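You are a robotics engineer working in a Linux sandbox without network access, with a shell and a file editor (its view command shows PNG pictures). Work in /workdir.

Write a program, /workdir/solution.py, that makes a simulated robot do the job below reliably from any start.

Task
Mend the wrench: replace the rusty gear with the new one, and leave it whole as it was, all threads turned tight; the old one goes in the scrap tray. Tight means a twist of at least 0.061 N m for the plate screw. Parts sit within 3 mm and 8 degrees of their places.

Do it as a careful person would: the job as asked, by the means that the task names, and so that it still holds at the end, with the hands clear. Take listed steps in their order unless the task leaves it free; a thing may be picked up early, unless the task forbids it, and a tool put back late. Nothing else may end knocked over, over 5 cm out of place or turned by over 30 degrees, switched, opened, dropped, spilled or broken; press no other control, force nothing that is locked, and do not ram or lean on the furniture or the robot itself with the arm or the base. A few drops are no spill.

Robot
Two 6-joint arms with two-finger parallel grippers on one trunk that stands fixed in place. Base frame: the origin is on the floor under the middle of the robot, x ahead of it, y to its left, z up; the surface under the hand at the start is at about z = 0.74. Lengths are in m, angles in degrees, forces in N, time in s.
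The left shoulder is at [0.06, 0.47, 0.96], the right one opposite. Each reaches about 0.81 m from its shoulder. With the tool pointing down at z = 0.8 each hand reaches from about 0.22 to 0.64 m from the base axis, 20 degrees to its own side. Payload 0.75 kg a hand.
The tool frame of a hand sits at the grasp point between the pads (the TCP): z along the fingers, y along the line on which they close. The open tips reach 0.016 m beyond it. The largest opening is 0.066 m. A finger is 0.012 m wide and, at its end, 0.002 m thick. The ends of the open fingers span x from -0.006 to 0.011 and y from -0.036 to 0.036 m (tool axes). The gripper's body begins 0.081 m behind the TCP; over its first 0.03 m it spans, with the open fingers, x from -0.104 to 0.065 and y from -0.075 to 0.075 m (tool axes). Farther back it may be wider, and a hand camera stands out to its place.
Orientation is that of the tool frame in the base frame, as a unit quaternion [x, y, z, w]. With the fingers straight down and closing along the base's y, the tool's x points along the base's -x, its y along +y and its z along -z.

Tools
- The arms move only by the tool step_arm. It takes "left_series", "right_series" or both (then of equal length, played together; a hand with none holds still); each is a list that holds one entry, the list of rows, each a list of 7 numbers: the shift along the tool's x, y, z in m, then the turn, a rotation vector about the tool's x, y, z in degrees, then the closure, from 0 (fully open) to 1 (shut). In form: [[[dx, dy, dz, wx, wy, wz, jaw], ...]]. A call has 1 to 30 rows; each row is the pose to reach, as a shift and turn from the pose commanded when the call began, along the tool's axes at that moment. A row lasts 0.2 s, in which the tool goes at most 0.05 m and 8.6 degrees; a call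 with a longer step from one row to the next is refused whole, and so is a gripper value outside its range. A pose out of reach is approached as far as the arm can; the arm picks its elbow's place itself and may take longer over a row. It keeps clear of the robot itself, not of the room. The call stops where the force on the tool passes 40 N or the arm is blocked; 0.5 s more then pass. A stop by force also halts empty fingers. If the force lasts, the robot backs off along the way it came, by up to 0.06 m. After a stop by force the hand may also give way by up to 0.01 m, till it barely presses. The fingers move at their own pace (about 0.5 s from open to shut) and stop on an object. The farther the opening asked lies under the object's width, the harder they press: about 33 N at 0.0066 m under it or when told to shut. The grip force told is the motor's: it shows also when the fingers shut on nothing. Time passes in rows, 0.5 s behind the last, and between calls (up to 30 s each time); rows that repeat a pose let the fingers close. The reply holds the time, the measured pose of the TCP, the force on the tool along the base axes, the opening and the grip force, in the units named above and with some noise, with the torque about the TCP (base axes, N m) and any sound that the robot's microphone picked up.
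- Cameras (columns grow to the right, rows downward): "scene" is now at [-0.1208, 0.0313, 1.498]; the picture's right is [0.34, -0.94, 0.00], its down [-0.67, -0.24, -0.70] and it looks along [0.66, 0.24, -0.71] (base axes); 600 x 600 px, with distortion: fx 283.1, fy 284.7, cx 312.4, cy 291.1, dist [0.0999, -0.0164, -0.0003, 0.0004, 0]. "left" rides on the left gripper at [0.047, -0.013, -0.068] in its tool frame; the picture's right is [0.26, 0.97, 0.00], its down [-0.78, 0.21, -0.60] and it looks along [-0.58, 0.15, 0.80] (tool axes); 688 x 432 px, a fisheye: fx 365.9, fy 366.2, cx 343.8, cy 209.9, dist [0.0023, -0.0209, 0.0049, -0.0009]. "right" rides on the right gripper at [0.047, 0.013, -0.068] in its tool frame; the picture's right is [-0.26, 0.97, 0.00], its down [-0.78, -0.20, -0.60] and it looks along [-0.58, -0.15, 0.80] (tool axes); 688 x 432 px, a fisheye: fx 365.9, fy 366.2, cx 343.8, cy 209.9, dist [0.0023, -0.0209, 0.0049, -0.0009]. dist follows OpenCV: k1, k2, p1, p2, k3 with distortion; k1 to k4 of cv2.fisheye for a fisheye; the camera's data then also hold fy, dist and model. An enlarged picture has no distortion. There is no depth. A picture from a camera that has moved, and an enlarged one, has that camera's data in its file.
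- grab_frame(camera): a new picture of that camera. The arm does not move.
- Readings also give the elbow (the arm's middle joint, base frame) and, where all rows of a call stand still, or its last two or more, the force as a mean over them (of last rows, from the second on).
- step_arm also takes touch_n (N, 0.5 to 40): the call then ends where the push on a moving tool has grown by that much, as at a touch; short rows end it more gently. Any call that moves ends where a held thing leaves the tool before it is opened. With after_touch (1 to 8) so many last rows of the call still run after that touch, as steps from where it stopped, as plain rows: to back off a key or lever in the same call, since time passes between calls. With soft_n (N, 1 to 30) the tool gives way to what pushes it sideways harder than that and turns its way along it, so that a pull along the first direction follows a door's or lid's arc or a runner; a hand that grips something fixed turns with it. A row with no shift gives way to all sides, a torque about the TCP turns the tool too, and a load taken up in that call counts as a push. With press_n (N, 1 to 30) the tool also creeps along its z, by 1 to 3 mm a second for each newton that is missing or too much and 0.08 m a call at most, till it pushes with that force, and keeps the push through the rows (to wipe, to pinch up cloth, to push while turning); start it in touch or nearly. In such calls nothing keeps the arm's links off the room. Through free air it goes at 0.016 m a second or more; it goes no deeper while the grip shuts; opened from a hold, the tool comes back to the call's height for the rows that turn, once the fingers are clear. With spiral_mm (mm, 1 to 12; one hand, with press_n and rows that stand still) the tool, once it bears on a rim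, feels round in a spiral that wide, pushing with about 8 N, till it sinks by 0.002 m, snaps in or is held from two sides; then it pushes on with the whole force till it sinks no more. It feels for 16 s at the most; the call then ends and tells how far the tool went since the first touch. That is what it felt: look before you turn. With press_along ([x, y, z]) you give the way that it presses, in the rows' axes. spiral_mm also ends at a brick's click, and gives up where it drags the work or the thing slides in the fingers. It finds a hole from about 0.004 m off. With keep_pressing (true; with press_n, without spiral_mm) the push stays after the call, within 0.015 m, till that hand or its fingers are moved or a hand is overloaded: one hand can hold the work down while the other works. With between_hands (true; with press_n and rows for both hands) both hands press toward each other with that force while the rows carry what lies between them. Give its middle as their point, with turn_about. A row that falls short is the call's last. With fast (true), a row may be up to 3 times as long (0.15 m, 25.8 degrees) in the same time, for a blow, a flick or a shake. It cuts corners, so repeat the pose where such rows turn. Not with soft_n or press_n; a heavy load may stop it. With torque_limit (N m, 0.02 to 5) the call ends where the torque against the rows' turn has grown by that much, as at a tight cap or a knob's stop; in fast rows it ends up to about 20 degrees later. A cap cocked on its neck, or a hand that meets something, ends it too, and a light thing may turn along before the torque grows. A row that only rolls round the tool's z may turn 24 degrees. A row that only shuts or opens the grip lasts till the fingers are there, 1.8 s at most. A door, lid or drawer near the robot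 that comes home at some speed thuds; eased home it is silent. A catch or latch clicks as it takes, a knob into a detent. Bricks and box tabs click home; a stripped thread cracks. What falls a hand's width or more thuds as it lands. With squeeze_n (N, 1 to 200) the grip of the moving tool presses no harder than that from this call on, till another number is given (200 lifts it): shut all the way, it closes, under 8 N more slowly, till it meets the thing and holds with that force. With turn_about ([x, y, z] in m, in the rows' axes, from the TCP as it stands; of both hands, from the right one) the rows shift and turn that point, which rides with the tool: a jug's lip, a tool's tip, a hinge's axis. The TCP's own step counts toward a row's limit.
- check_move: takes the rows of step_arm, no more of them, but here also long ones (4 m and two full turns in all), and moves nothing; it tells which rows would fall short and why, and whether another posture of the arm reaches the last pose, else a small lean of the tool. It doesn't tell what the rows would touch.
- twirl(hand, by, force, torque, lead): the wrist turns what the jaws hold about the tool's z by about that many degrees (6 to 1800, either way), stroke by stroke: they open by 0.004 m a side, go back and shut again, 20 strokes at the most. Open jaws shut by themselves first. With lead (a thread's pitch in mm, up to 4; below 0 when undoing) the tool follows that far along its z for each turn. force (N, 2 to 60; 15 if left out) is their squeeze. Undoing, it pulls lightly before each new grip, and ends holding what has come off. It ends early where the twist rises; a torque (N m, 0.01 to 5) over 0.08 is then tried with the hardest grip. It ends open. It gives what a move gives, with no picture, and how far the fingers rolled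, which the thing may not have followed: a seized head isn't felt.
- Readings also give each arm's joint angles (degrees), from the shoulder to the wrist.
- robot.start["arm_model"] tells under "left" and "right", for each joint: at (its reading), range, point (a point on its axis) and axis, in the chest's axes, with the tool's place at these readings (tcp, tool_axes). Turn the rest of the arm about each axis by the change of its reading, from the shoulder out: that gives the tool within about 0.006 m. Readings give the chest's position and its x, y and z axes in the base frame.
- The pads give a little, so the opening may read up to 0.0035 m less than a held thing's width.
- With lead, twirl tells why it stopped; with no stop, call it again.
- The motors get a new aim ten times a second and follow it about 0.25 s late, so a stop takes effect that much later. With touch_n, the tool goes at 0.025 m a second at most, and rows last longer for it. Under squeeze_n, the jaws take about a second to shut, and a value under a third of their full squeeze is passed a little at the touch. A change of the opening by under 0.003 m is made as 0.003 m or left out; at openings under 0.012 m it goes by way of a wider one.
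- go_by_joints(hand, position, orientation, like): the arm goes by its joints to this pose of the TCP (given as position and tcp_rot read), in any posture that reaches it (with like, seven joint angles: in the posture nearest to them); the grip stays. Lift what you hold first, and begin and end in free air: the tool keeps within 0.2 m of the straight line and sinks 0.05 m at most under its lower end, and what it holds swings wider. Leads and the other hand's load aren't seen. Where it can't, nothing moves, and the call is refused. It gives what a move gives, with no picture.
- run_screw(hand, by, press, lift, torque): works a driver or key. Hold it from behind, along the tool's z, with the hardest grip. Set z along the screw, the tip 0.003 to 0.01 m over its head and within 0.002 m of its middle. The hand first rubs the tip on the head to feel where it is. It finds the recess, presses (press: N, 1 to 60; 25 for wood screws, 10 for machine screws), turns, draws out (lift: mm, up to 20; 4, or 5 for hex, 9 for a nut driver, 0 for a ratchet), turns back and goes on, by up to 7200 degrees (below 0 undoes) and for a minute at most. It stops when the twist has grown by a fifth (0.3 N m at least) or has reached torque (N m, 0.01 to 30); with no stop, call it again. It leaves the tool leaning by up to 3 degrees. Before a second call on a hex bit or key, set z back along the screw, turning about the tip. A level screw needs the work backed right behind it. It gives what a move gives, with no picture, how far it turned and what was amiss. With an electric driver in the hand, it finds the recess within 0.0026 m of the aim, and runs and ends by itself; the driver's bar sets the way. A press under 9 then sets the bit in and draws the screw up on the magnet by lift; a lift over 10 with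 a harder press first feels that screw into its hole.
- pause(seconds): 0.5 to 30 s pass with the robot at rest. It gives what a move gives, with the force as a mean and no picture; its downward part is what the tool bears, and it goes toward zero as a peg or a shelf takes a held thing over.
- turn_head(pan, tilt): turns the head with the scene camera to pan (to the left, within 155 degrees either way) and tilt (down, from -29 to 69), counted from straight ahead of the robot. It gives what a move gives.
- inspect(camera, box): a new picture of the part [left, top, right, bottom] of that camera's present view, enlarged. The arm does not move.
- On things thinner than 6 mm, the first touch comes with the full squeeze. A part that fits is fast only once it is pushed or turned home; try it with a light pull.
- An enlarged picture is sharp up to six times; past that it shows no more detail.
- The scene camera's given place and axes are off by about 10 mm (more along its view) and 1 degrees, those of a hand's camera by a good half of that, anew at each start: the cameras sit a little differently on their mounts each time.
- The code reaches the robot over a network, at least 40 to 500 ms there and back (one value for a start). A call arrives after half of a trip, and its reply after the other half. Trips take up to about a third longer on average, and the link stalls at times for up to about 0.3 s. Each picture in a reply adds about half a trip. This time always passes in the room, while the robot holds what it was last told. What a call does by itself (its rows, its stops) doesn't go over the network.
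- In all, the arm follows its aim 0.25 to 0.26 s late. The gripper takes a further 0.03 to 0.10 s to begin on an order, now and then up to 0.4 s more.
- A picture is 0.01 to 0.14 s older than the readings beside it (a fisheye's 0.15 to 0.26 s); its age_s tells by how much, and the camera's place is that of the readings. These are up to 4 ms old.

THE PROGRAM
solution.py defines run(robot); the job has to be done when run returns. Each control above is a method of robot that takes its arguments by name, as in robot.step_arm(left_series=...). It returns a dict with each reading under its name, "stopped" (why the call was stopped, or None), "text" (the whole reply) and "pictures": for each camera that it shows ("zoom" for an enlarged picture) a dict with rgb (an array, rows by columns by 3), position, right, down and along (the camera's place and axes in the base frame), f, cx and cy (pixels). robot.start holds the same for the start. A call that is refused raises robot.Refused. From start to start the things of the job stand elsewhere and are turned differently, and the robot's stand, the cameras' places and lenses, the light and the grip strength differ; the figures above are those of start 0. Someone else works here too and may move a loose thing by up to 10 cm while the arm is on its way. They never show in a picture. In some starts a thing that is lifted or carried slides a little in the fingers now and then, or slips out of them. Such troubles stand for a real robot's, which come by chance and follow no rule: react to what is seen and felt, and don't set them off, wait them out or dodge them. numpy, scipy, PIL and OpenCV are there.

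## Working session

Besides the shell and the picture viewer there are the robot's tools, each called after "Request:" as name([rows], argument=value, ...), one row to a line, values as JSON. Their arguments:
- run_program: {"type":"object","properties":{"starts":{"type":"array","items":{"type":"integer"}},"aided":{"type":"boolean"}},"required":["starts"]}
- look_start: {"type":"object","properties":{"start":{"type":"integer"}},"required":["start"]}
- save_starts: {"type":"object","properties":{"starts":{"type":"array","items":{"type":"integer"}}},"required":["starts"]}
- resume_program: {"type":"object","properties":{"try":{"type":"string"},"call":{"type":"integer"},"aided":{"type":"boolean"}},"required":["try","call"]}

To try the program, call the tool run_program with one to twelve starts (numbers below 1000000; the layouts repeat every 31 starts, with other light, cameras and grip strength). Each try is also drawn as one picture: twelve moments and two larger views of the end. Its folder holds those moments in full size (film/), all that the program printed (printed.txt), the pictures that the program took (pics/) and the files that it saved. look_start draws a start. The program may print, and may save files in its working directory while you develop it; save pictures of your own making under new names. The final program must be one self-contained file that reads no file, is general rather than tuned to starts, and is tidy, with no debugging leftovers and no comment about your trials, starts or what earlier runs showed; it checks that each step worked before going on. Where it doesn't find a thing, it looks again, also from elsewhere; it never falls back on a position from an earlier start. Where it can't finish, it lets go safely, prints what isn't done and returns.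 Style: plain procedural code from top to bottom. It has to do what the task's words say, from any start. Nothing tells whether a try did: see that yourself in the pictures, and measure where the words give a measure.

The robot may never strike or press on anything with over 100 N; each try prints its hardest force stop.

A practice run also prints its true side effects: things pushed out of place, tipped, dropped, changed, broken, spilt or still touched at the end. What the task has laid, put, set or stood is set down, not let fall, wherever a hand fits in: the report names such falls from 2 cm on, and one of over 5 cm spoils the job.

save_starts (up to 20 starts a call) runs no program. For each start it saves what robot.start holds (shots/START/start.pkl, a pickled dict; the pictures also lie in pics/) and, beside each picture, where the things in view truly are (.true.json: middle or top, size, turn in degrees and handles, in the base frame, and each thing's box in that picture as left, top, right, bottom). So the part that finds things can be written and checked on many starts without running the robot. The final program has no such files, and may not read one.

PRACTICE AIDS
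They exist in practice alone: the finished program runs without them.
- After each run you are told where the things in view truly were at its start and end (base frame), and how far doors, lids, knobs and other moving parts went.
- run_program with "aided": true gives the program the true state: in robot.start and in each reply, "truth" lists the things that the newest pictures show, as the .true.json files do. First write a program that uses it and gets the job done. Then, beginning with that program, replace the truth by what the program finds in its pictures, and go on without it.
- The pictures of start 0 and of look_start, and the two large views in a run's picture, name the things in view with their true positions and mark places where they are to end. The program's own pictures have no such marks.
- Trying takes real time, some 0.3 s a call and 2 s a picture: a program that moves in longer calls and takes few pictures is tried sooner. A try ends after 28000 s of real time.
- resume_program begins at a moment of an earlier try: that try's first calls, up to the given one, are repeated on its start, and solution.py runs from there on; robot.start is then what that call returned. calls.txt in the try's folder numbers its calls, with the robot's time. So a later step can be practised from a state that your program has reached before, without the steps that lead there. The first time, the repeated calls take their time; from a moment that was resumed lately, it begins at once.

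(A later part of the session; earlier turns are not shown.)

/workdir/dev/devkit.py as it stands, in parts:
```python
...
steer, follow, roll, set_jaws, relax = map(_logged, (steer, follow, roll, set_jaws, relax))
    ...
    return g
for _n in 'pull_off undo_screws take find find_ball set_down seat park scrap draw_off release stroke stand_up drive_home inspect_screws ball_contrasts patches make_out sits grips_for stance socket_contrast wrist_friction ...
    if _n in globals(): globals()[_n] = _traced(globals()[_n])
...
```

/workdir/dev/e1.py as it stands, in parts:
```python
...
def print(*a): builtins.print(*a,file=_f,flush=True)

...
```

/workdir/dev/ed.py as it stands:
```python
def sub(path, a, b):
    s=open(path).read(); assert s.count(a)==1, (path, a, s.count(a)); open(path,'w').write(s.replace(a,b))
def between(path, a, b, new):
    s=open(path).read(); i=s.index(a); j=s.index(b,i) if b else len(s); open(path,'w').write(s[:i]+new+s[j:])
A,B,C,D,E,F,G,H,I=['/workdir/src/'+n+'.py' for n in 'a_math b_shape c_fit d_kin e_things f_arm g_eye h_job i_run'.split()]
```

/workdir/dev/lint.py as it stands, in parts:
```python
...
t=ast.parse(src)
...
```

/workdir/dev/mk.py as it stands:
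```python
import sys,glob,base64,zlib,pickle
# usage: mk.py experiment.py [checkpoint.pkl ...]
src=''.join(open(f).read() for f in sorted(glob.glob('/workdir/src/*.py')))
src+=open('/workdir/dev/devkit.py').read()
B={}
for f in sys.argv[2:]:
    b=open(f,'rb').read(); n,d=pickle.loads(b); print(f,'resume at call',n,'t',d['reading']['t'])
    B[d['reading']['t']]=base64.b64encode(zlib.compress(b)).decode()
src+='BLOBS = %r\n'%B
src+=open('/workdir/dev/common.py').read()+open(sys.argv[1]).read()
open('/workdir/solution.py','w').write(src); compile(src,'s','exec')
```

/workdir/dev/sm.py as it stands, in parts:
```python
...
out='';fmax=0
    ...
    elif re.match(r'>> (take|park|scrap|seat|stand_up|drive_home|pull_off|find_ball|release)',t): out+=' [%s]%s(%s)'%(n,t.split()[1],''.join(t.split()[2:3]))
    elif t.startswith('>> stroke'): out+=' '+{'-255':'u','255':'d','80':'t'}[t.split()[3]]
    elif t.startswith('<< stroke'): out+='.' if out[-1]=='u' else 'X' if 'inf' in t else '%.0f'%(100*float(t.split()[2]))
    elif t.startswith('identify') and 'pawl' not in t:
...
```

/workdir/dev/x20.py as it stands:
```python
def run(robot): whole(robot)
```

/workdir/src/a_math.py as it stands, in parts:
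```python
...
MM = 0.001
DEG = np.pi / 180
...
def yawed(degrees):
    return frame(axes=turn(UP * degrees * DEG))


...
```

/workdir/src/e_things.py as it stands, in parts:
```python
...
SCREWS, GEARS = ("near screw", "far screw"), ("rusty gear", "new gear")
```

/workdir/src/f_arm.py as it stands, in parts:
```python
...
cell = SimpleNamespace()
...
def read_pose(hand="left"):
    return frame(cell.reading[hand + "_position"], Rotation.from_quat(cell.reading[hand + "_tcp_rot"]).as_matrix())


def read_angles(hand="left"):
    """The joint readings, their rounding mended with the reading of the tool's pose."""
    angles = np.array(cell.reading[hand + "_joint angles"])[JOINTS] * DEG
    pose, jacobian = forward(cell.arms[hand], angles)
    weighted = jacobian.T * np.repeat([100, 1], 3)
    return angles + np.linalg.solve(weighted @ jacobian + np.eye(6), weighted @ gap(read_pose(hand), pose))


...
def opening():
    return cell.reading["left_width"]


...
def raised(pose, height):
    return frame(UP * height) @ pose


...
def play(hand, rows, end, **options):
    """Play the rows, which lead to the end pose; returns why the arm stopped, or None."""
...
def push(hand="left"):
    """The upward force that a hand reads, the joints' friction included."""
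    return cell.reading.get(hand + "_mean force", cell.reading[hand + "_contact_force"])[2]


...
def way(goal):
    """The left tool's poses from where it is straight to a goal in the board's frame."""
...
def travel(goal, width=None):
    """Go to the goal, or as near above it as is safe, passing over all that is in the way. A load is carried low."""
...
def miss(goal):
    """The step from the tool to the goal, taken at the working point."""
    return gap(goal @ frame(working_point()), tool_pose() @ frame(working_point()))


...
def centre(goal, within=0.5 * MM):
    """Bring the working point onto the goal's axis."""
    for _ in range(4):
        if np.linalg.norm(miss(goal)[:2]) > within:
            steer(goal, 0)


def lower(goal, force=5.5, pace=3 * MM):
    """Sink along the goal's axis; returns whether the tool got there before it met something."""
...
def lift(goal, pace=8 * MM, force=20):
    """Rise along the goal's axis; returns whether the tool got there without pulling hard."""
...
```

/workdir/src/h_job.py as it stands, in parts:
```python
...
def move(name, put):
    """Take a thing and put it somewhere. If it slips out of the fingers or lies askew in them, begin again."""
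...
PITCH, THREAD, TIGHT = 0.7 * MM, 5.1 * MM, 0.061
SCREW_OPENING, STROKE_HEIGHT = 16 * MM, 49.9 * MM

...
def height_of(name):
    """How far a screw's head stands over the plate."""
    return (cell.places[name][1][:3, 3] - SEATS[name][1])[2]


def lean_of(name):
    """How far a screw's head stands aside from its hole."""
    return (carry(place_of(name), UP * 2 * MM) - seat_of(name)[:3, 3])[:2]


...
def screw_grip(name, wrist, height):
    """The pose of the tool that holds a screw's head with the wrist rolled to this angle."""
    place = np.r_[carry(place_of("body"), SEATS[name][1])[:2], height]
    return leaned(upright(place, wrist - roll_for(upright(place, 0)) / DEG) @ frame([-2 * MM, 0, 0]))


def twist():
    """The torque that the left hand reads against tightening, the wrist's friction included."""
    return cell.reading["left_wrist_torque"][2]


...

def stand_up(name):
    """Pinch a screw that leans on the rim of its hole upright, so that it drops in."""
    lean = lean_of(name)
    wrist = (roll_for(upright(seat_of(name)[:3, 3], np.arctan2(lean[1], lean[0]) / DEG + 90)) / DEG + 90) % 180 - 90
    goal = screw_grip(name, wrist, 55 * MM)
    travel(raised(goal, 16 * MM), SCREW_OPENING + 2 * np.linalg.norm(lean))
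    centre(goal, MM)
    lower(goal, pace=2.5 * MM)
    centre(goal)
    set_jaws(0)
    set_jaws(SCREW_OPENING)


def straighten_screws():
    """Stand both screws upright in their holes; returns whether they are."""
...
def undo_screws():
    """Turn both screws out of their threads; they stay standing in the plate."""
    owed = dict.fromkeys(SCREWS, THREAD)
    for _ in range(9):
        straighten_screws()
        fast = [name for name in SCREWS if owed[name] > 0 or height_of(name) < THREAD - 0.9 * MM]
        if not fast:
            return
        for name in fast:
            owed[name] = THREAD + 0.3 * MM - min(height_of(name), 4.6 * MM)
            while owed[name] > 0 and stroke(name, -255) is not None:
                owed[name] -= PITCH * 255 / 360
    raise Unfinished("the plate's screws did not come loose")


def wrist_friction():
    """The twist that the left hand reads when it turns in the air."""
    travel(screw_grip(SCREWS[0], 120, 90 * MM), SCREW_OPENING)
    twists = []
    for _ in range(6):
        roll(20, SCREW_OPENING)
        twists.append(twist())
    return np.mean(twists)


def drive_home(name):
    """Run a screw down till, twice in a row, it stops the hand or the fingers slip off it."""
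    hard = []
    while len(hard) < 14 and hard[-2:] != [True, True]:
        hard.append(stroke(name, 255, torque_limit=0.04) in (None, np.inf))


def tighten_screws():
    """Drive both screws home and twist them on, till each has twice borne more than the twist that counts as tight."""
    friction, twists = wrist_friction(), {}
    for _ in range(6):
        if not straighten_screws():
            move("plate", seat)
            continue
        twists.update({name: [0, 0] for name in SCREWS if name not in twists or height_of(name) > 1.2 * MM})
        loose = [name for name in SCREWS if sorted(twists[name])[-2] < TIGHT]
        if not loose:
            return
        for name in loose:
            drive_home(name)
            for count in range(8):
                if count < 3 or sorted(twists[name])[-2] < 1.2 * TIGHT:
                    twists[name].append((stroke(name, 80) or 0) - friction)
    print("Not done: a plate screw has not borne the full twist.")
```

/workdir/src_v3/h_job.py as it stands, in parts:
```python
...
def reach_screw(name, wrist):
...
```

Request:
run_program(starts=[14,10,13,2,36,38,43,47], aided=true)

```text
start 14: the program ran to its end; ended at 440 s after 334 calls; force stops 0; side effects: mend plate is still touched; picture: runs/039_start14/film.png
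truly, at the start (base frame, m): gear middle [0.323, 0.143, 0.779], turned 152.0 degrees; ratchet cover plate middle [0.415, 0.07, 0.786], turned -90.0 degrees; plate screw middle [0.403, 0.038, 0.78], turned -90.0 degrees; red reversing lever middle [0.415, 0.05, 0.791], turned -90.0 degrees; rusty gear middle [0.415, 0.088, 0.785], turned -90.0 degrees; scrap tray top [0.479, 0.277, 0.756], turned 90.0 degrees; wrench body middle [0.415, -0.031, 0.766], turned -90.0 degrees; blue work board middle [0.45, 0.018, 0.767], turned -90.0 degrees; yellow t-handle hex key middle [0.47, -0.277, 0.811], turned -90.0 degrees; scrap tray middle [0.479, 0.277, 0.766], turned 90.0 degrees; wrench leaflet middle [0.771, 0.012, 0.873], turned -79.0 degrees
truly, at the end (base frame, m): ratchet pawl middle [0.415, 0.06, 0.776], turned -90.0 degrees; gear middle [0.323, 0.143, 0.779], turned 152.0 degrees; ratchet cover plate middle [0.415, 0.071, 0.786], turned -90.0 degrees; plate screw middle [0.403, 0.039, 0.78], turned -98.0 degrees; plate screw middle [0.427, 0.039, 0.78], turned -105.0 degrees; red reversing lever middle [0.346, 0.008, 0.758], turned -90.0 degrees; rusty gear middle [0.415, 0.089, 0.785], turned -90.0 degrees; scrap tray top [0.479, 0.277, 0.756], turned 90.0 degrees; wrench body middle [0.415, -0.03, 0.766], turned -90.0 degrees; blue work board middle [0.45, 0.018, 0.767], turned -90.0 degrees; scrap tray middle [0.479, 0.277, 0.766], turned 90.0 degrees; yellow t-handle hex key middle [0.47, -0.277, 0.811], turned -90.0 degrees; wrench leaflet middle [0.771, 0.012, 0.873], turned -79.0 degrees
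near screw home +8 t18 z49.0 +9 t14 z47.9 +9 t14 z47.9 +10 back -30 +7 z48.4 N 29.1 [11, 6, 12, 12, 18, 22, 17, 18, 16, 13, 19, 18, 13, 7] +8 pause 9 [3, 9, 6, 12, 4, 7]
far screw home +15 t13 z48.3 +15 t11 z48.1 +15 t11 z48.5 +15 back +14 +15 z48.2 N 28.8 [11, 15, 11, 17, 10, 14, 15, 17, 14, 22, 20, 12, 14, 15] +15 pause 11 [7, 9, 10, 8, 16, 15]

start 10: the program ran to its end; ended at 543 s after 354 calls; force stops 0; side effects: mend plate is still touched; picture: runs/039_start10/film.png
truly, at the start (base frame, m): gear middle [0.551, 0.071, 0.779], turned 65.0 degrees; ratchet cover plate middle [0.465, 0.07, 0.786], turned -90.0 degrees; plate screw middle [0.453, 0.038, 0.78], turned -90.0 degrees; red reversing lever middle [0.465, 0.05, 0.791], turned -90.0 degrees; rusty gear middle [0.465, 0.088, 0.785], turned -90.0 degrees; scrap tray top [0.54, 0.303, 0.756], turned -90.0 degrees; scrap tray middle [0.54, 0.303, 0.766], turned -90.0 degrees; wrench body middle [0.465, -0.031, 0.766], turned -90.0 degrees; yellow t-handle hex key middle [0.52, -0.277, 0.811], turned -90.0 degrees; blue work board middle [0.5, 0.018, 0.767], turned -90.0 degrees
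truly, at the end (base frame, m): ratchet pawl middle [0.465, 0.06, 0.776], turned -90.0 degrees; gear middle [0.551, 0.072, 0.779], turned 65.0 degrees; ratchet cover plate middle [0.465, 0.071, 0.786], turned -90.0 degrees; plate screw middle [0.453, 0.039, 0.78], turned -97.0 degrees; plate screw middle [0.477, 0.039, 0.78], turned -98.0 degrees; red reversing lever middle [0.395, 0.01, 0.758], turned -90.0 degrees; rusty gear middle [0.465, 0.089, 0.785], turned -90.0 degrees; scrap tray top [0.54, 0.304, 0.756], turned -90.0 degrees; wrench body middle [0.465, -0.03, 0.766], turned -90.0 degrees; blue work board middle [0.5, 0.019, 0.767], turned -90.0 degrees; scrap tray middle [0.54, 0.304, 0.766], turned -90.0 degrees; yellow t-handle hex key middle [0.52, -0.276, 0.811], turned -90.0 degrees; wrench leaflet middle [0.815, 0.096, 0.873], turned -85.0 degrees
near screw home -14 t3 z48.1 +14 t10 z48.1 +14 t7 z48.3 +14 back -29 +6 z48.2 N 32.8 [12, 15, 10, 11, 17, 16, 20, 17, 18, 20, 21, 16, 15, 9] +7 pause 7 [10, 10, 10, 13, 11, 16]
far screw home +17 t4 z49.1 +17 t9 z48.8 +17 t12 z48.9 +17 back -29 +7 z49.1 N 32.9 [11, 9, 13, 10, 16, 17, 16, 23, 16, 23, 19, 21, 16, 14] +8 pause 8 [14, 11, 9, 11, 11, 10]

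start 13: the program ran to its end; ended at 501 s after 385 calls; force stops 0; side effects: none; picture: runs/039_start13/film.png
truly, at the start (base frame, m): gear middle [0.387, 0.147, 0.779], turned -130.0 degrees; ratchet cover plate middle [0.465, 0.07, 0.786], turned -90.0 degrees; plate screw middle [0.453, 0.038, 0.78], turned -90.0 degrees; plate screw middle [0.477, 0.038, 0.78], turned -90.0 degrees; red reversing lever middle [0.465, 0.05, 0.791], turned -90.0 degrees; rusty gear middle [0.465, 0.088, 0.785], turned -90.0 degrees; scrap tray top [0.54, 0.303, 0.756], turned -90.0 degrees; scrap tray middle [0.54, 0.303, 0.766], turned -90.0 degrees; wrench body middle [0.465, -0.031, 0.766], turned -90.0 degrees; blue work board middle [0.5, 0.018, 0.767], turned -90.0 degrees; yellow t-handle hex key middle [0.52, -0.277, 0.811], turned -90.0 degrees
truly, at the end (base frame, m): ratchet pawl middle [0.465, 0.06, 0.776], turned -90.0 degrees; gear middle [0.387, 0.147, 0.779], turned -130.0 degrees; ratchet cover plate middle [0.465, 0.071, 0.786], turned -90.0 degrees; plate screw middle [0.453, 0.039, 0.78], turned -110.0 degrees; plate screw middle [0.477, 0.039, 0.78], turned -112.0 degrees; red reversing lever middle [0.396, 0.009, 0.758], turned -90.0 degrees; rusty gear middle [0.465, 0.089, 0.785], turned -90.0 degrees; scrap tray top [0.54, 0.303, 0.756], turned -90.0 degrees; wrench body middle [0.465, -0.03, 0.766], turned -90.0 degrees; blue work board middle [0.5, 0.018, 0.767], turned -90.0 degrees; scrap tray middle [0.54, 0.303, 0.766], turned -90.0 degrees; yellow t-handle hex key middle [0.52, -0.277, 0.811], turned -90.0 degrees; wrench leaflet middle [0.805, 0.135, 0.873], turned -94.0 degrees
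near screw home +18 t12 z47.9 +18 t13 z49.6 +19 t14 z48.2 +20 back +19 +19 z48.5 N 32.5 [18, 13, 12, 14, 12, 12, 15, 18, 16, 26, 20, 24, 26, 21] +20 pause 20 [12, 20, 14, 14, 21, 13]
far screw home +19 t13 z51.9 +19 t7 z48.5 +21 t11 z47.8 +21 back +21 +21 z47.9 N 33.2 [20, 22, 18, 17, 18, 13, 13, 20, 19, 22, 26, 19, 23, 24] +22 pause 19 [11, 6, 17, 8, 13, 11]

start 2: the program ran to its end; ended at 502 s after 349 calls; force stops 0; side effects: mend plate is still touched; picture: runs/039_start2/film.png
truly, at the start (base frame, m): gear middle [0.368, 0.084, 0.779], turned 55.0 degrees; ratchet cover plate middle [0.465, 0.07, 0.786], turned -90.0 degrees; red reversing lever middle [0.465, 0.05, 0.791], turned -90.0 degrees; rusty gear middle [0.465, 0.088, 0.785], turned -90.0 degrees; scrap tray top [0.54, 0.303, 0.756], turned -90.0 degrees; wrench body middle [0.465, -0.031, 0.766], turned -90.0 degrees; blue work board middle [0.5, 0.018, 0.767], turned -90.0 degrees; yellow t-handle hex key middle [0.52, -0.277, 0.811], turned -90.0 degrees; scrap tray middle [0.54, 0.303, 0.766], turned -90.0 degrees
truly, at the end (base frame, m): ratchet pawl middle [0.466, 0.06, 0.776], turned -90.0 degrees; gear middle [0.368, 0.084, 0.779], turned 55.0 degrees; ratchet cover plate middle [0.466, 0.071, 0.786], turned -90.0 degrees; plate screw middle [0.454, 0.039, 0.78], turned -106.0 degrees; plate screw middle [0.478, 0.039, 0.78], turned -111.0 degrees; red reversing lever middle [0.397, 0.008, 0.758], turned -90.0 degrees; rusty gear middle [0.465, 0.089, 0.785], turned -90.0 degrees; scrap tray top [0.54, 0.303, 0.756], turned -90.0 degrees; blue work board middle [0.5, 0.018, 0.767], turned -90.0 degrees; wrench body middle [0.466, -0.03, 0.766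], turned -90.0 degrees; scrap tray middle [0.54, 0.303, 0.766], turned -90.0 degrees; yellow t-handle hex key middle [0.52, -0.277, 0.811], turned -90.0 degrees; wrench leaflet middle [0.808, 0.097, 0.873], turned -79.0 degrees
near screw home +10 t14 z47.8 +10 t4 z49.3 +16 t10 z50.1 +16 back +16 +16 z48.2 N 33.5 [19, 11, 11, 13, 15, 12, 13, 20, 23, 23, 20, 22, 19, 22] +16 pause 18 [8, 11, 15, 11, 13, 9]
far screw home +18 t13 z48.2 +20 t16 z48.4 +20 t10 z50.0 +20 back +20 +21 z49.2 N 32.7 [18, 15, 16, 11, 16, 12, 15, 13, 14, 20, 17, 21, 21, 20] +21 pause 18 [7, 9, 12, 10, 6, 9]

start 36: the program ran to its end; ended at 578 s after 359 calls; force stops 0; side effects: mend plate is still touched; picture: runs/039_start36/film.png
truly, at the start (base frame, m): gear middle [0.388, 0.222, 0.779], turned -143.0 degrees; ratchet cover plate middle [0.415, 0.07, 0.786], turned -90.0 degrees; plate screw middle [0.403, 0.038, 0.78], turned -90.0 degrees; plate screw middle [0.427, 0.038, 0.78], turned -90.0 degrees; red reversing lever middle [0.415, 0.05, 0.791], turned -90.0 degrees; rusty gear middle [0.415, 0.088, 0.785], turned -90.0 degrees; scrap tray top [0.49, 0.303, 0.756], turned -90.0 degrees; wrench body middle [0.415, -0.031, 0.766], turned -90.0 degrees; yellow t-handle hex key middle [0.47, -0.277, 0.811], turned -90.0 degrees; blue work board middle [0.45, 0.018, 0.767], turned -90.0 degrees; scrap tray middle [0.49, 0.303, 0.766], turned -90.0 degrees
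truly, at the end (base frame, m): ratchet pawl middle [0.416, 0.06, 0.776], turned -90.0 degrees; gear middle [0.388, 0.222, 0.779], turned -143.0 degrees; ratchet cover plate middle [0.416, 0.071, 0.786], turned -90.0 degrees; plate screw middle [0.404, 0.039, 0.78], turned -106.0 degrees; plate screw middle [0.428, 0.039, 0.78], turned -109.0 degrees; red reversing lever middle [0.346, 0.008, 0.758], turned -89.0 degrees; rusty gear middle [0.416, 0.088, 0.785], turned -90.0 degrees; scrap tray top [0.49, 0.303, 0.756], turned -90.0 degrees; wrench body middle [0.416, -0.03, 0.766], turned -90.0 degrees; blue work board middle [0.45, 0.018, 0.767], turned -90.0 degrees; scrap tray middle [0.49, 0.303, 0.766], turned -90.0 degrees; yellow t-handle hex key middle [0.47, -0.277, 0.811], turned -90.0 degrees; wrench leaflet middle [0.771, 0.126, 0.873], turned -92.0 degrees
near screw home +5 t13 z48.4 +8 t10 z49.0 +14 t15 z50.1 +15 back +15 +15 z48.4 N 33.1 [11, 14, 11, 7, 11, 16, 14, 17, 11, 20, 19, 22, 14, 10] +16 pause 10 [15, 11, 12, 14, 14, 11]
far screw home +19 t17 z48.9 +19 t7 z48.6 +19 t14 z48.3 +19 back +19 +19 z48.1 N 32.7 [11, 14, 8, 8, 13, 14, 11, 15, 19, 19, 20, 20, 20, 15] +19 pause 12 [11, 9, 11, 14, 10, 14]

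start 38: the program ran to its end; ended at 508 s after 363 calls; force stops 0; side effects: mend plate is still touched; picture: runs/039_start38/film.png
truly, at the start (base frame, m): gear middle [0.517, 0.173, 0.779], turned 28.0 degrees; ratchet cover plate middle [0.465, 0.07, 0.786], turned -90.0 degrees; plate screw middle [0.453, 0.038, 0.78], turned -90.0 degrees; red reversing lever middle [0.465, 0.05, 0.791], turned -90.0 degrees; rusty gear middle [0.465, 0.088, 0.785], turned -90.0 degrees; scrap tray top [0.54, 0.303, 0.756], turned -90.0 degrees; wrench body middle [0.465, -0.031, 0.766], turned -90.0 degrees; scrap tray middle [0.54, 0.303, 0.766], turned -90.0 degrees; yellow t-handle hex key middle [0.52, -0.277, 0.811], turned -90.0 degrees; blue work board middle [0.5, 0.018, 0.767], turned -90.0 degrees
truly, at the end (base frame, m): ratchet pawl middle [0.465, 0.06, 0.776], turned -90.0 degrees; gear middle [0.517, 0.174, 0.779], turned 28.0 degrees; ratchet cover plate middle [0.465, 0.071, 0.786], turned -90.0 degrees; plate screw middle [0.453, 0.039, 0.78], turned -103.0 degrees; plate screw middle [0.477, 0.039, 0.78], turned -100.0 degrees; red reversing lever middle [0.395, 0.01, 0.758], turned -90.0 degrees; rusty gear middle [0.465, 0.089, 0.785], turned -90.0 degrees; scrap tray top [0.54, 0.304, 0.756], turned -90.0 degrees; wrench body middle [0.465, -0.03, 0.766], turned -90.0 degrees; blue work board middle [0.5, 0.019, 0.767], turned -90.0 degrees; scrap tray middle [0.54, 0.304, 0.766], turned -90.0 degrees; yellow t-handle hex key middle [0.52, -0.276, 0.811], turned -90.0 degrees; wrench leaflet middle [0.817, 0.072, 0.873], turned -78.0 degrees
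near screw home +14 t11 z48.1 +14 t18 z47.5 +14 t16 z47.7 +14 back +12 +12 z48.0 N 33.1 [10, 13, 5, 9, 6, 8, 15, 13, 12, 18, 17, 24, 20, 19] +13 pause 13 [12, 12, 11, 12, 9, 12]
far screw home +12 t16 z48.9 +12 t4 z48.6 +14 t9 z48.5 +17 back -36 +10 z48.8 N 32.7 [12, 8, 10, 12, 12, 15, 16, 17, 20, 20, 22, 23, 19, 17] +10 pause 13 [13, 7, 10, 9, 10, 4]

start 43: the program ran to its end; ended at 533 s after 349 calls; force stops 0; side effects: mend plate is still touched; picture: runs/039_start43/film.png
truly, at the start (base frame, m): gear middle [0.506, 0.095, 0.779], turned 12.0 degrees; ratchet cover plate middle [0.415, 0.07, 0.786], turned -90.0 degrees; plate screw middle [0.403, 0.038, 0.78], turned -90.0 degrees; plate screw middle [0.427, 0.038, 0.78], turned -90.0 degrees; red reversing lever middle [0.415, 0.05, 0.791], turned -90.0 degrees; rusty gear middle [0.415, 0.088, 0.785], turned -90.0 degrees; scrap tray top [0.49, 0.303, 0.756], turned -90.0 degrees; wrench body middle [0.415, -0.031, 0.766], turned -90.0 degrees; scrap tray middle [0.49, 0.303, 0.766], turned -90.0 degrees; blue work board middle [0.45, 0.018, 0.767], turned -90.0 degrees; yellow t-handle hex key middle [0.47, -0.277, 0.811], turned -90.0 degrees; wrench leaflet middle [0.737, 0.012, 0.873], turned -89.0 degrees
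truly, at the end (base frame, m): ratchet pawl middle [0.416, 0.06, 0.776], turned -90.0 degrees; gear middle [0.506, 0.095, 0.779], turned 12.0 degrees; ratchet cover plate middle [0.415, 0.071, 0.786], turned -90.0 degrees; plate screw middle [0.403, 0.039, 0.78], turned -107.0 degrees; plate screw middle [0.427, 0.039, 0.78], turned -110.0 degrees; red reversing lever middle [0.346, 0.007, 0.758], turned -89.0 degrees; rusty gear middle [0.415, 0.089, 0.785], turned -90.0 degrees; scrap tray top [0.49, 0.303, 0.756], turned -90.0 degrees; wrench body middle [0.415, -0.03, 0.766], turned -90.0 degrees; blue work board middle [0.45, 0.018, 0.767], turned -90.0 degrees; scrap tray middle [0.49, 0.303, 0.766], turned -90.0 degrees; yellow t-handle hex key middle [0.47, -0.277, 0.811], turned -90.0 degrees; wrench leaflet middle [0.737, 0.012, 0.873], turned -89.0 degrees
near screw home +7 t9 z50.2 +14 t11 z50.0 +16 t15 z49.1 +16 back +16 +16 z49.9 N 32.8 [11, 7, 8, 7, 8, 21, 26, 29, 29, 22, 20, 16, 19, 14] +18 pause 7 [9, 7, 12, 7, 13, 9]
far screw home +13 t13 z47.8 +14 t9 z50.0 +20 t7 z50.0 +20 back +20 +20 z48.2 N 33.1 [12, 14, 14, 19, 14, 15, 22, 22, 28, 19, 22, 23, 31, 22] +20 pause 13 [20, 19, 15, 15, 12, 17]

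start 47: the program ran to its end; ended at 518 s after 356 calls; force stops 0; side effects: none; picture: runs/039_start47/film.png
truly, at the start (base frame, m): gear middle [0.307, 0.082, 0.779], turned 159.0 degrees; ratchet cover plate middle [0.415, 0.07, 0.786], turned -90.0 degrees; plate screw middle [0.403, 0.038, 0.78], turned -90.0 degrees; plate screw middle [0.427, 0.038, 0.78], turned -90.0 degrees; red reversing lever middle [0.415, 0.05, 0.791], turned -90.0 degrees; rusty gear middle [0.415, 0.088, 0.785], turned -90.0 degrees; scrap tray top [0.49, 0.303, 0.756], turned -90.0 degrees; wrench body middle [0.415, -0.031, 0.766], turned -90.0 degrees; blue work board middle [0.45, 0.018, 0.767], turned -90.0 degrees; yellow t-handle hex key middle [0.47, -0.277, 0.811], turned -90.0 degrees; scrap tray middle [0.49, 0.303, 0.766], turned -90.0 degrees
truly, at the end (base frame, m): ratchet pawl middle [0.415, 0.06, 0.776], turned -90.0 degrees; gear middle [0.307, 0.082, 0.779], turned 160.0 degrees; ratchet cover plate middle [0.415, 0.071, 0.786], turned -90.0 degrees; plate screw middle [0.403, 0.039, 0.78], turned -101.0 degrees; plate screw middle [0.427, 0.039, 0.78], turned -108.0 degrees; red reversing lever middle [0.346, 0.007, 0.758], turned -90.0 degrees; rusty gear middle [0.415, 0.089, 0.785], turned -90.0 degrees; scrap tray top [0.49, 0.303, 0.756], turned -90.0 degrees; wrench body middle [0.416, -0.03, 0.766], turned -90.0 degrees; blue work board middle [0.45, 0.018, 0.767], turned -90.0 degrees; scrap tray middle [0.49, 0.303, 0.766], turned -90.0 degrees; yellow t-handle hex key middle [0.47, -0.277, 0.811], turned -90.0 degrees; wrench leaflet middle [0.778, 0.084, 0.873], turned -104.0 degrees
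near screw home +15 t13 z48.1 +15 t10 z50.0 +15 t14 z49.2 +15 back -28 +7 z50.0 N 32.7 [11, 5, 5, 13, 22, 26, 23, 30, 26, 29, 23, 20, 21, 17] +11 pause 13 [7, 12, 12, 7, 6, 7]
far screw home +15 t4 z49.9 +17 t12 z48.1 +17 t5 z50.0 +18 back +17 +18 z48.3 N 33.6 [14, 14, 12, 11, 15, 8, 14, 14, 16, 20, 17, 20, 19, 16] +18 pause 12 [9, 9, 8, 7, 14, 13]
```

```bash
cd /workdir && cat > dev/e7.py <<'EOF'
import sys,re; sys.path.insert(0,'/workdir/dev')
from ed import *
between(H,"def twist():","def stand_up(name):",'''def reach_screw(name, sense):
    """Bring the open fingers round a screw's head, ready to turn it in this sense; returns whether they got there.

    The jaws will shut along the arm's reach, the way in which the hand is least steady.
    """
    goal = screw_grip(name, 90 * sense, STROKE_HEIGHT)
    if np.linalg.norm(miss(goal)[:2]) > 10 * MM or miss(goal)[2] < -15 * MM:
        travel(raised(goal, 24 * MM), SCREW_OPENING + 2 * np.linalg.norm(lean_of(name)))
    else:
        lift(screw_grip(name, read_angles()[5] / DEG, STROKE_HEIGHT + 5 * MM))
        roll(read_angles()[5] / DEG - 90 * sense, SCREW_OPENING)
    for _ in range(3):
        centre(goal, 1.5 * MM)
        if miss(goal)[2] > -0.8 * MM or push() > 9:
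            break
        lower(goal, pace=2.5 * MM)
    return miss(goal)[2] > -2 * MM


def stroke(name, sense, **options):
    """Take a new grip on a screw's head and turn it; returns whether it went freely all the way."""
    if not reach_screw(name, sense):
        return False
    free = not roll(sense * STROKE, 0, **options) and 5 * MM < opening() < 9 * MM
    set_jaws(SCREW_OPENING)
    return free


''')
sub(H,"SCREW_OPENING, STROKE_HEIGHT = 16 * MM, 49.9 * MM","SCREW_OPENING, STROKE_HEIGHT, STROKE = 16 * MM, 49.9 * MM, 255")
sub(H,"""            while owed[name] > 0 and stroke(name, -255) is not None:
                owed[name] -= PITCH * 255 / 360
""","""            while owed[name] > 0 and stroke(name, -1):
                owed[name] -= PITCH * STROKE / 360
""")
between(H,"def wrist_friction():",None,'''def drive_home(name):
    """Run a screw down till, twice in a row, it stops the hand or the fingers slip off it."""
    free = []
    while len(free) < 14 and free[-2:] != [False, False]:
        free.append(stroke(name, 1, torque_limit=0.04))


def twists(count, width):
    """Set the jaws and roll on in so many small steps; returns the torque read against each."""
    set_jaws(width)
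    torques = []
    for _ in range(count):
        play("left", [[0, 0, 0, 0, 0, 2.5], [0, 0, 0, 0, 0, 5]], cell.command["left"] @ yawed(5))
        torques.append(-read_pose()[:3, 2] @ cell.reading["left_wrist_torque"])
    return torques


def twist_borne(name):
    """Twist a screw on slowly till the fingers slip; returns the most that it bore, less the wrist's own friction."""
    if not reach_screw(name, 1):
        return 0
    return np.convolve(twists(14, 0), np.ones(4) / 4).max() - np.mean(twists(6, SCREW_OPENING))


def tighten_screws():
    """Drive both screws home, till each sits on the plate and has twice borne the twist that counts as tight."""
    proofs = dict.fromkeys(SCREWS, 0)
    for _ in range(7):
        if not straighten_screws():
            move("plate", seat)
            continue
        proofs.update({name: 0 for name in SCREWS if height_of(name) > 1.2 * MM})
        loose = [name for name in SCREWS if proofs[name] < 2]
        if not loose:
            return
        for name in loose:
            drive_home(name)
            for _ in range(3):
                if proofs[name] < 2 and twist_borne(name) >= TIGHT:
                    proofs[name] += 1
    print("Not done: a plate screw has not borne the full twist.")
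''')
sub('/workdir/dev/devkit.py',"wrist_friction'","twist_borne'")
sub('/workdir/dev/sm.py',"{'-255':'u','255':'d','80':'t'}[t.split()[3]]","{'-1':'u','1':'d','-255':'u','255':'d','80':'t'}[t.split()[3]]")
sub('/workdir/dev/sm.py',"out+='.' if out[-1]=='u' else 'X' if 'inf' in t else '%.0f'%(100*float(t.split()[2]))","out+='X' if 'False' in t else ''\n    elif t.startswith('<< twist_borne'): out+=' T%.0f'%(100*float(t.split()[2]))")
sub('/workdir/dev/sm.py',"out+=' '+{'-1'","out+={'-1'")
EOF
python3 dev/e7.py && python3 dev/lint.py | grep -v shadows; python3 dev/mk.py dev/x20.py
```

```text
unused ['run'] dups []
1703 lines
```

Request:
run_program(starts=[3,4,5,7,8,11,12,15,16,17,18,19], aided=true)

```text
start 3: the program ran to its end; ended at 1767 s after 993 calls; force stops 0; side effects: none; picture: runs/040_start3/film.png
truly, at the start (base frame, m): gear middle [0.324, 0.042, 0.779], turned 132.0 degrees; ratchet cover plate middle [0.415, 0.07, 0.786], turned -90.0 degrees; plate screw middle [0.403, 0.038, 0.78], turned -90.0 degrees; plate screw middle [0.427, 0.038, 0.78], turned -90.0 degrees; red reversing lever middle [0.415, 0.05, 0.791], turned -90.0 degrees; rusty gear middle [0.415, 0.088, 0.785], turned -90.0 degrees; scrap tray top [0.49, 0.303, 0.756], turned -90.0 degrees; wrench body middle [0.415, -0.031, 0.766], turned -90.0 degrees; blue work board middle [0.45, 0.018, 0.767], turned -90.0 degrees; yellow t-handle hex key middle [0.47, -0.277, 0.811], turned -90.0 degrees; scrap tray middle [0.49, 0.303, 0.766], turned -90.0 degrees; wrench leaflet middle [0.747, -0.021, 0.873], turned -84.0 degrees
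truly, at the end (base frame, m): gear middle [0.416, 0.088, 0.785], turned -90.0 degrees; ratchet cover plate middle [0.416, 0.07, 0.786], turned -90.0 degrees; plate screw middle [0.403, 0.039, 0.78], turned 147.0 degrees; plate screw middle [0.427, 0.039, 0.78], turned 20.0 degrees; red reversing lever middle [0.415, 0.05, 0.791], turned -90.0 degrees; rusty gear middle [0.492, 0.303, 0.783], turned 0.0 degrees; scrap tray top [0.49, 0.303, 0.756], turned -90.0 degrees; yellow t-handle hex key middle [0.471, -0.277, 0.811], turned -90.0 degrees; scrap tray middle [0.49, 0.303, 0.766], turned -90.0 degrees

start 4: the program ran to its end; ended at 1544 s after 995 calls; force stops 0; side effects: none; picture: runs/040_start4/film.png
truly, at the start (base frame, m): gear middle [0.552, 0.105, 0.779], turned -72.0 degrees; ratchet cover plate middle [0.465, 0.07, 0.786], turned -90.0 degrees; red reversing lever middle [0.465, 0.05, 0.791], turned -90.0 degrees; rusty gear middle [0.465, 0.088, 0.785], turned -90.0 degrees; scrap tray top [0.54, 0.303, 0.756], turned -90.0 degrees; wrench body middle [0.465, -0.031, 0.766], turned -90.0 degrees; blue work board middle [0.5, 0.018, 0.767], turned -90.0 degrees; yellow t-handle hex key middle [0.52, -0.277, 0.811], turned -90.0 degrees; scrap tray middle [0.54, 0.303, 0.766], turned -90.0 degrees
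truly, at the end (base frame, m): gear middle [0.465, 0.088, 0.785], turned -90.0 degrees; ratchet cover plate middle [0.465, 0.07, 0.786], turned -90.0 degrees; plate screw middle [0.453, 0.039, 0.78], turned 135.0 degrees; plate screw middle [0.477, 0.039, 0.78], turned 85.0 degrees; red reversing lever middle [0.465, 0.05, 0.791], turned -89.0 degrees; rusty gear middle [0.541, 0.304, 0.783], turned 0.0 degrees; scrap tray top [0.54, 0.303, 0.756], turned -90.0 degrees; yellow t-handle hex key middle [0.52, -0.277, 0.811], turned -90.0 degrees; scrap tray middle [0.54, 0.303, 0.766], turned -90.0 degrees

start 5: the program ran to its end; ended at 1602 s after 968 calls; force stops 0; side effects: none; picture: runs/040_start5/film.png
truly, at the start (base frame, m): gear middle [0.388, 0.222, 0.779], turned -143.0 degrees; ratchet cover plate middle [0.415, 0.07, 0.786], turned -90.0 degrees; plate screw middle [0.403, 0.038, 0.78], turned -90.0 degrees; plate screw middle [0.427, 0.038, 0.78], turned -90.0 degrees; red reversing lever middle [0.415, 0.05, 0.791], turned -90.0 degrees; rusty gear middle [0.415, 0.088, 0.785], turned -90.0 degrees; scrap tray top [0.49, 0.303, 0.756], turned -90.0 degrees; wrench body middle [0.415, -0.031, 0.766], turned -90.0 degrees; blue work board middle [0.45, 0.018, 0.767], turned -90.0 degrees; yellow t-handle hex key middle [0.47, -0.277, 0.811], turned -90.0 degrees; scrap tray middle [0.49, 0.303, 0.766], turned -90.0 degrees
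truly, at the end (base frame, m): gear middle [0.415, 0.089, 0.785], turned -90.0 degrees; ratchet cover plate middle [0.415, 0.071, 0.786], turned -91.0 degrees; plate screw middle [0.403, 0.039, 0.78], turned 147.0 degrees; plate screw middle [0.427, 0.039, 0.78], turned 5.0 degrees; red reversing lever middle [0.415, 0.051, 0.791], turned -90.0 degrees; rusty gear middle [0.491, 0.302, 0.783], turned 0.0 degrees; scrap tray top [0.49, 0.304, 0.756], turned -90.0 degrees; yellow t-handle hex key middle [0.47, -0.276, 0.811], turned -90.0 degrees; scrap tray middle [0.49, 0.304, 0.766], turned -90.0 degrees

start 7: the program ran to its end; ended at 1829 s after 996 calls; force stops 0; side effects: none; picture: runs/040_start7/film.png
truly, at the start (base frame, m): gear middle [0.517, 0.173, 0.779], turned 28.0 degrees; ratchet cover plate middle [0.465, 0.07, 0.786], turned -90.0 degrees; plate screw middle [0.453, 0.038, 0.78], turned -90.0 degrees; plate screw middle [0.477, 0.038, 0.78], turned -90.0 degrees; red reversing lever middle [0.465, 0.05, 0.791], turned -90.0 degrees; rusty gear middle [0.465, 0.088, 0.785], turned -90.0 degrees; scrap tray top [0.54, 0.303, 0.756], turned -90.0 degrees; wrench body middle [0.465, -0.031, 0.766], turned -90.0 degrees; yellow t-handle hex key middle [0.52, -0.277, 0.811], turned -90.0 degrees; blue work board middle [0.5, 0.018, 0.767], turned -90.0 degrees; scrap tray middle [0.54, 0.303, 0.766], turned -90.0 degrees
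truly, at the end (base frame, m): gear middle [0.466, 0.089, 0.785], turned -90.0 degrees; ratchet cover plate middle [0.466, 0.071, 0.786], turned -90.0 degrees; plate screw middle [0.453, 0.039, 0.78], turned 160.0 degrees; plate screw middle [0.477, 0.039, 0.78], turned 86.0 degrees; red reversing lever middle [0.465, 0.051, 0.791], turned -91.0 degrees; rusty gear middle [0.542, 0.303, 0.783], turned 0.0 degrees; scrap tray top [0.541, 0.304, 0.756], turned -90.0 degrees; yellow t-handle hex key middle [0.521, -0.276, 0.811], turned -90.0 degrees; scrap tray middle [0.541, 0.304, 0.766], turned -90.0 degrees

start 8: the program ran to its end; ended at 1441 s after 958 calls; force stops 0; side effects: none; picture: runs/040_start8/film.png
truly, at the start (base frame, m): gear middle [0.277, 0.077, 0.779], turned -113.0 degrees; ratchet cover plate middle [0.365, 0.07, 0.786], turned -90.0 degrees; plate screw middle [0.353, 0.038, 0.78], turned -90.0 degrees; plate screw middle [0.377, 0.038, 0.78], turned -90.0 degrees; red reversing lever middle [0.365, 0.05, 0.791], turned -90.0 degrees; rusty gear middle [0.365, 0.088, 0.785], turned -90.0 degrees; scrap tray top [0.44, 0.303, 0.756], turned -90.0 degrees; yellow t-handle hex key middle [0.42, -0.277, 0.811], turned -90.0 degrees; wrench body middle [0.365, -0.031, 0.766], turned -90.0 degrees; blue work board middle [0.4, 0.018, 0.767], turned -90.0 degrees; scrap tray middle [0.44, 0.303, 0.766], turned -90.0 degrees
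truly, at the end (base frame, m): gear middle [0.366, 0.088, 0.785], turned -90.0 degrees; ratchet cover plate middle [0.366, 0.07, 0.786], turned -90.0 degrees; plate screw middle [0.353, 0.038, 0.78], turned 135.0 degrees; plate screw middle [0.377, 0.038, 0.78], turned 5.0 degrees; red reversing lever middle [0.365, 0.05, 0.791], turned -90.0 degrees; rusty gear middle [0.442, 0.302, 0.783], turned 1.0 degrees; scrap tray top [0.441, 0.303, 0.756], turned -90.0 degrees; yellow t-handle hex key middle [0.42, -0.277, 0.811], turned -90.0 degrees; scrap tray middle [0.441, 0.303, 0.766], turned -90.0 degrees

start 11: the program ran to its end; ended at 1689 s after 973 calls; force stops 0; side effects: none; picture: runs/040_start11/film.png
truly, at the start (base frame, m): gear middle [0.329, 0.141, 0.779], turned -127.0 degrees; ratchet cover plate middle [0.415, 0.07, 0.786], turned -90.0 degrees; plate screw middle [0.403, 0.038, 0.78], turned -90.0 degrees; plate screw middle [0.427, 0.038, 0.78], turned -90.0 degrees; red reversing lever middle [0.415, 0.05, 0.791], turned -90.0 degrees; rusty gear middle [0.415, 0.088, 0.785], turned -90.0 degrees; scrap tray top [0.49, 0.303, 0.756], turned -90.0 degrees; scrap tray middle [0.49, 0.303, 0.766], turned -90.0 degrees; wrench body middle [0.415, -0.031, 0.766], turned -90.0 degrees; blue work board middle [0.45, 0.018, 0.767], turned -90.0 degrees; yellow t-handle hex key middle [0.47, -0.277, 0.811], turned -90.0 degrees
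truly, at the end (base frame, m): gear middle [0.415, 0.088, 0.785], turned -90.0 degrees; ratchet cover plate middle [0.415, 0.07, 0.786], turned -90.0 degrees; plate screw middle [0.403, 0.039, 0.78], turned 141.0 degrees; plate screw middle [0.427, 0.039, 0.78], turned 134.0 degrees; red reversing lever middle [0.416, 0.05, 0.791], turned -90.0 degrees; rusty gear middle [0.491, 0.303, 0.783], turned 0.0 degrees; scrap tray top [0.491, 0.303, 0.756], turned -90.0 degrees; yellow t-handle hex key middle [0.471, -0.277, 0.811], turned -90.0 degrees; scrap tray middle [0.491, 0.303, 0.766], turned -90.0 degrees

start 12: the program ran to its end; ended at 1697 s after 1024 calls; force stops 0; side effects: none; picture: runs/040_start12/film.png
truly, at the start (base frame, m): gear middle [0.506, 0.095, 0.779], turned 12.0 degrees; ratchet cover plate middle [0.415, 0.07, 0.786], turned -90.0 degrees; plate screw middle [0.403, 0.038, 0.78], turned -90.0 degrees; plate screw middle [0.427, 0.038, 0.78], turned -90.0 degrees; red reversing lever middle [0.415, 0.05, 0.791], turned -90.0 degrees; rusty gear middle [0.415, 0.088, 0.785], turned -90.0 degrees; scrap tray top [0.49, 0.303, 0.756], turned -90.0 degrees; wrench body middle [0.415, -0.031, 0.766], turned -90.0 degrees; blue work board middle [0.45, 0.018, 0.767], turned -90.0 degrees; yellow t-handle hex key middle [0.47, -0.277, 0.811], turned -90.0 degrees; scrap tray middle [0.49, 0.303, 0.766], turned -90.0 degrees; wrench leaflet middle [0.737, 0.013, 0.873], turned -89.0 degrees
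truly, at the end (base frame, m): gear middle [0.415, 0.089, 0.785], turned -90.0 degrees; ratchet cover plate middle [0.415, 0.071, 0.786], turned -93.0 degrees; plate screw middle [0.402, 0.039, 0.78], turned -2.0 degrees; plate screw middle [0.426, 0.039, 0.78], turned 27.0 degrees; red reversing lever middle [0.414, 0.051, 0.791], turned -92.0 degrees; rusty gear middle [0.49, 0.303, 0.783], turned 0.0 degrees; scrap tray top [0.49, 0.303, 0.756], turned -90.0 degrees; yellow t-handle hex key middle [0.47, -0.277, 0.811], turned -90.0 degrees; scrap tray middle [0.49, 0.303, 0.766], turned -90.0 degrees

start 15: the program ran to its end; ended at 2073 s after 1118 calls; force stops 0; side effects: none; picture: runs/040_start15/film.png
truly, at the start (base frame, m): gear middle [0.505, 0.048, 0.779], turned 18.0 degrees; ratchet cover plate middle [0.415, 0.07, 0.786], turned -90.0 degrees; plate screw middle [0.403, 0.038, 0.78], turned -90.0 degrees; plate screw middle [0.427, 0.038, 0.78], turned -90.0 degrees; red reversing lever middle [0.415, 0.05, 0.791], turned -90.0 degrees; rusty gear middle [0.415, 0.088, 0.785], turned -90.0 degrees; scrap tray top [0.49, 0.303, 0.756], turned -90.0 degrees; scrap tray middle [0.49, 0.303, 0.766], turned -90.0 degrees; wrench body middle [0.415, -0.031, 0.766], turned -90.0 degrees; yellow t-handle hex key middle [0.47, -0.277, 0.811], turned -90.0 degrees; blue work board middle [0.45, 0.018, 0.767], turned -90.0 degrees
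truly, at the end (base frame, m): gear middle [0.416, 0.089, 0.785], turned -90.0 degrees; ratchet cover plate middle [0.416, 0.071, 0.786], turned -91.0 degrees; plate screw middle [0.403, 0.039, 0.78], turned 99.0 degrees; plate screw middle [0.427, 0.039, 0.78], turned 45.0 degrees; red reversing lever middle [0.415, 0.051, 0.791], turned -91.0 degrees; rusty gear middle [0.492, 0.303, 0.783], turned 0.0 degrees; scrap tray top [0.491, 0.304, 0.756], turned -90.0 degrees; yellow t-handle hex key middle [0.471, -0.277, 0.811], turned -90.0 degrees; scrap tray middle [0.491, 0.304, 0.766], turned -90.0 degrees

start 16: the program ran to its end; ended at 1661 s after 962 calls; force stops 0; side effects: none; picture: runs/040_start16/film.png
truly, at the start (base frame, m): gear middle [0.307, 0.082, 0.779], turned 160.0 degrees; ratchet cover plate middle [0.415, 0.07, 0.786], turned -90.0 degrees; plate screw middle [0.403, 0.038, 0.78], turned -90.0 degrees; plate screw middle [0.427, 0.038, 0.78], turned -90.0 degrees; red reversing lever middle [0.415, 0.05, 0.791], turned -90.0 degrees; rusty gear middle [0.415, 0.088, 0.785], turned -90.0 degrees; scrap tray top [0.49, 0.303, 0.756], turned -90.0 degrees; wrench body middle [0.415, -0.031, 0.766], turned -90.0 degrees; blue work board middle [0.45, 0.018, 0.767], turned -90.0 degrees; scrap tray middle [0.49, 0.303, 0.766], turned -90.0 degrees; yellow t-handle hex key middle [0.47, -0.277, 0.811], turned -90.0 degrees
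truly, at the end (base frame, m): gear middle [0.416, 0.088, 0.785], turned -90.0 degrees; ratchet cover plate middle [0.416, 0.07, 0.786], turned -90.0 degrees; plate screw middle [0.404, 0.039, 0.78], turned 177.0 degrees; plate screw middle [0.428, 0.039, 0.78], turned 41.0 degrees; red reversing lever middle [0.416, 0.05, 0.791], turned -90.0 degrees; rusty gear middle [0.49, 0.303, 0.783], turned 0.0 degrees; scrap tray top [0.491, 0.303, 0.756], turned -90.0 degrees; yellow t-handle hex key middle [0.471, -0.277, 0.811], turned -90.0 degrees; scrap tray middle [0.491, 0.303, 0.766], turned -90.0 degrees

start 17: the program ran to its end; ended at 2213 s after 1312 calls; force stops 0; side effects: none; picture: runs/040_start17/film.png
truly, at the start (base frame, m): gear middle [0.345, 0.226, 0.779], turned 7.0 degrees; ratchet cover plate middle [0.415, 0.07, 0.786], turned -90.0 degrees; plate screw middle [0.403, 0.038, 0.78], turned -90.0 degrees; plate screw middle [0.427, 0.038, 0.78], turned -90.0 degrees; red reversing lever middle [0.415, 0.05, 0.791], turned -90.0 degrees; rusty gear middle [0.415, 0.088, 0.785], turned -90.0 degrees; scrap tray top [0.49, 0.303, 0.756], turned -90.0 degrees; wrench body middle [0.415, -0.031, 0.766], turned -90.0 degrees; blue work board middle [0.45, 0.018, 0.767], turned -90.0 degrees; yellow t-handle hex key middle [0.47, -0.277, 0.811], turned -90.0 degrees; scrap tray middle [0.49, 0.303, 0.766], turned -90.0 degrees; wrench leaflet middle [0.745, 0.017, 0.873], turned -90.0 degrees
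truly, at the end (base frame, m): gear middle [0.414, 0.088, 0.785], turned -90.0 degrees; ratchet cover plate middle [0.414, 0.07, 0.786], turned -90.0 degrees; plate screw middle [0.403, 0.039, 0.78], turned 9.0 degrees; plate screw middle [0.427, 0.039, 0.78], turned 143.0 degrees; red reversing lever middle [0.414, 0.051, 0.791], turned -91.0 degrees; rusty gear middle [0.492, 0.302, 0.783], turned 0.0 degrees; scrap tray top [0.49, 0.303, 0.756], turned -90.0 degrees; yellow t-handle hex key middle [0.47, -0.276, 0.811], turned -90.0 degrees; scrap tray middle [0.49, 0.303, 0.766], turned -90.0 degrees

start 18: the program ran to its end; ended at 1635 s after 1055 calls; force stops 0; side effects: none; picture: runs/040_start18/film.png
truly, at the start (base frame, m): gear middle [0.373, 0.175, 0.779], turned -180.0 degrees; ratchet cover plate middle [0.415, 0.07, 0.786], turned -90.0 degrees; plate screw middle [0.403, 0.038, 0.78], turned -90.0 degrees; plate screw middle [0.427, 0.038, 0.78], turned -90.0 degrees; red reversing lever middle [0.415, 0.05, 0.791], turned -90.0 degrees; rusty gear middle [0.415, 0.088, 0.785], turned -90.0 degrees; scrap tray top [0.49, 0.303, 0.756], turned -90.0 degrees; wrench body middle [0.415, -0.031, 0.766], turned -90.0 degrees; yellow t-handle hex key middle [0.47, -0.277, 0.811], turned -90.0 degrees; scrap tray middle [0.49, 0.303, 0.766], turned -90.0 degrees; blue work board middle [0.45, 0.018, 0.767], turned -90.0 degrees
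truly, at the end (base frame, m): gear middle [0.415, 0.088, 0.785], turned -90.0 degrees; ratchet cover plate middle [0.414, 0.07, 0.786], turned -91.0 degrees; plate screw middle [0.402, 0.039, 0.78], turned 105.0 degrees; plate screw middle [0.426, 0.039, 0.78], turned 145.0 degrees; red reversing lever middle [0.415, 0.051, 0.791], turned -90.0 degrees; rusty gear middle [0.49, 0.303, 0.783], turned 1.0 degrees; scrap tray top [0.49, 0.303, 0.756], turned -90.0 degrees; yellow t-handle hex key middle [0.47, -0.277, 0.811], turned -90.0 degrees; scrap tray middle [0.49, 0.303, 0.766], turned -90.0 degrees

start 19: the program ran to its end; ended at 1827 s after 975 calls; force stops 0; side effects: none; picture: runs/040_start19/film.png
truly, at the start (base frame, m): gear middle [0.307, 0.048, 0.779], turned 114.0 degrees; ratchet cover plate middle [0.415, 0.07, 0.786], turned -90.0 degrees; plate screw middle [0.403, 0.038, 0.78], turned -90.0 degrees; plate screw middle [0.427, 0.038, 0.78], turned -90.0 degrees; red reversing lever middle [0.415, 0.05, 0.791], turned -90.0 degrees; rusty gear middle [0.415, 0.088, 0.785], turned -90.0 degrees; scrap tray top [0.49, 0.303, 0.756], turned -90.0 degrees; wrench body middle [0.415, -0.031, 0.766], turned -90.0 degrees; yellow t-handle hex key middle [0.47, -0.277, 0.811], turned -90.0 degrees; scrap tray middle [0.49, 0.303, 0.766], turned -90.0 degrees; blue work board middle [0.45, 0.018, 0.767], turned -90.0 degrees
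truly, at the end (base frame, m): gear middle [0.415, 0.088, 0.785], turned -89.0 degrees; ratchet cover plate middle [0.416, 0.069, 0.786], turned -91.0 degrees; plate screw middle [0.403, 0.038, 0.78], turned 133.0 degrees; plate screw middle [0.427, 0.038, 0.78], turned 118.0 degrees; red reversing lever middle [0.415, 0.05, 0.791], turned -90.0 degrees; rusty gear middle [0.491, 0.302, 0.783], turned 1.0 degrees; scrap tray top [0.491, 0.303, 0.756], turned -90.0 degrees; yellow t-handle hex key middle [0.471, -0.277, 0.811], turned -90.0 degrees; scrap tray middle [0.491, 0.303, 0.766], turned -90.0 degrees
```

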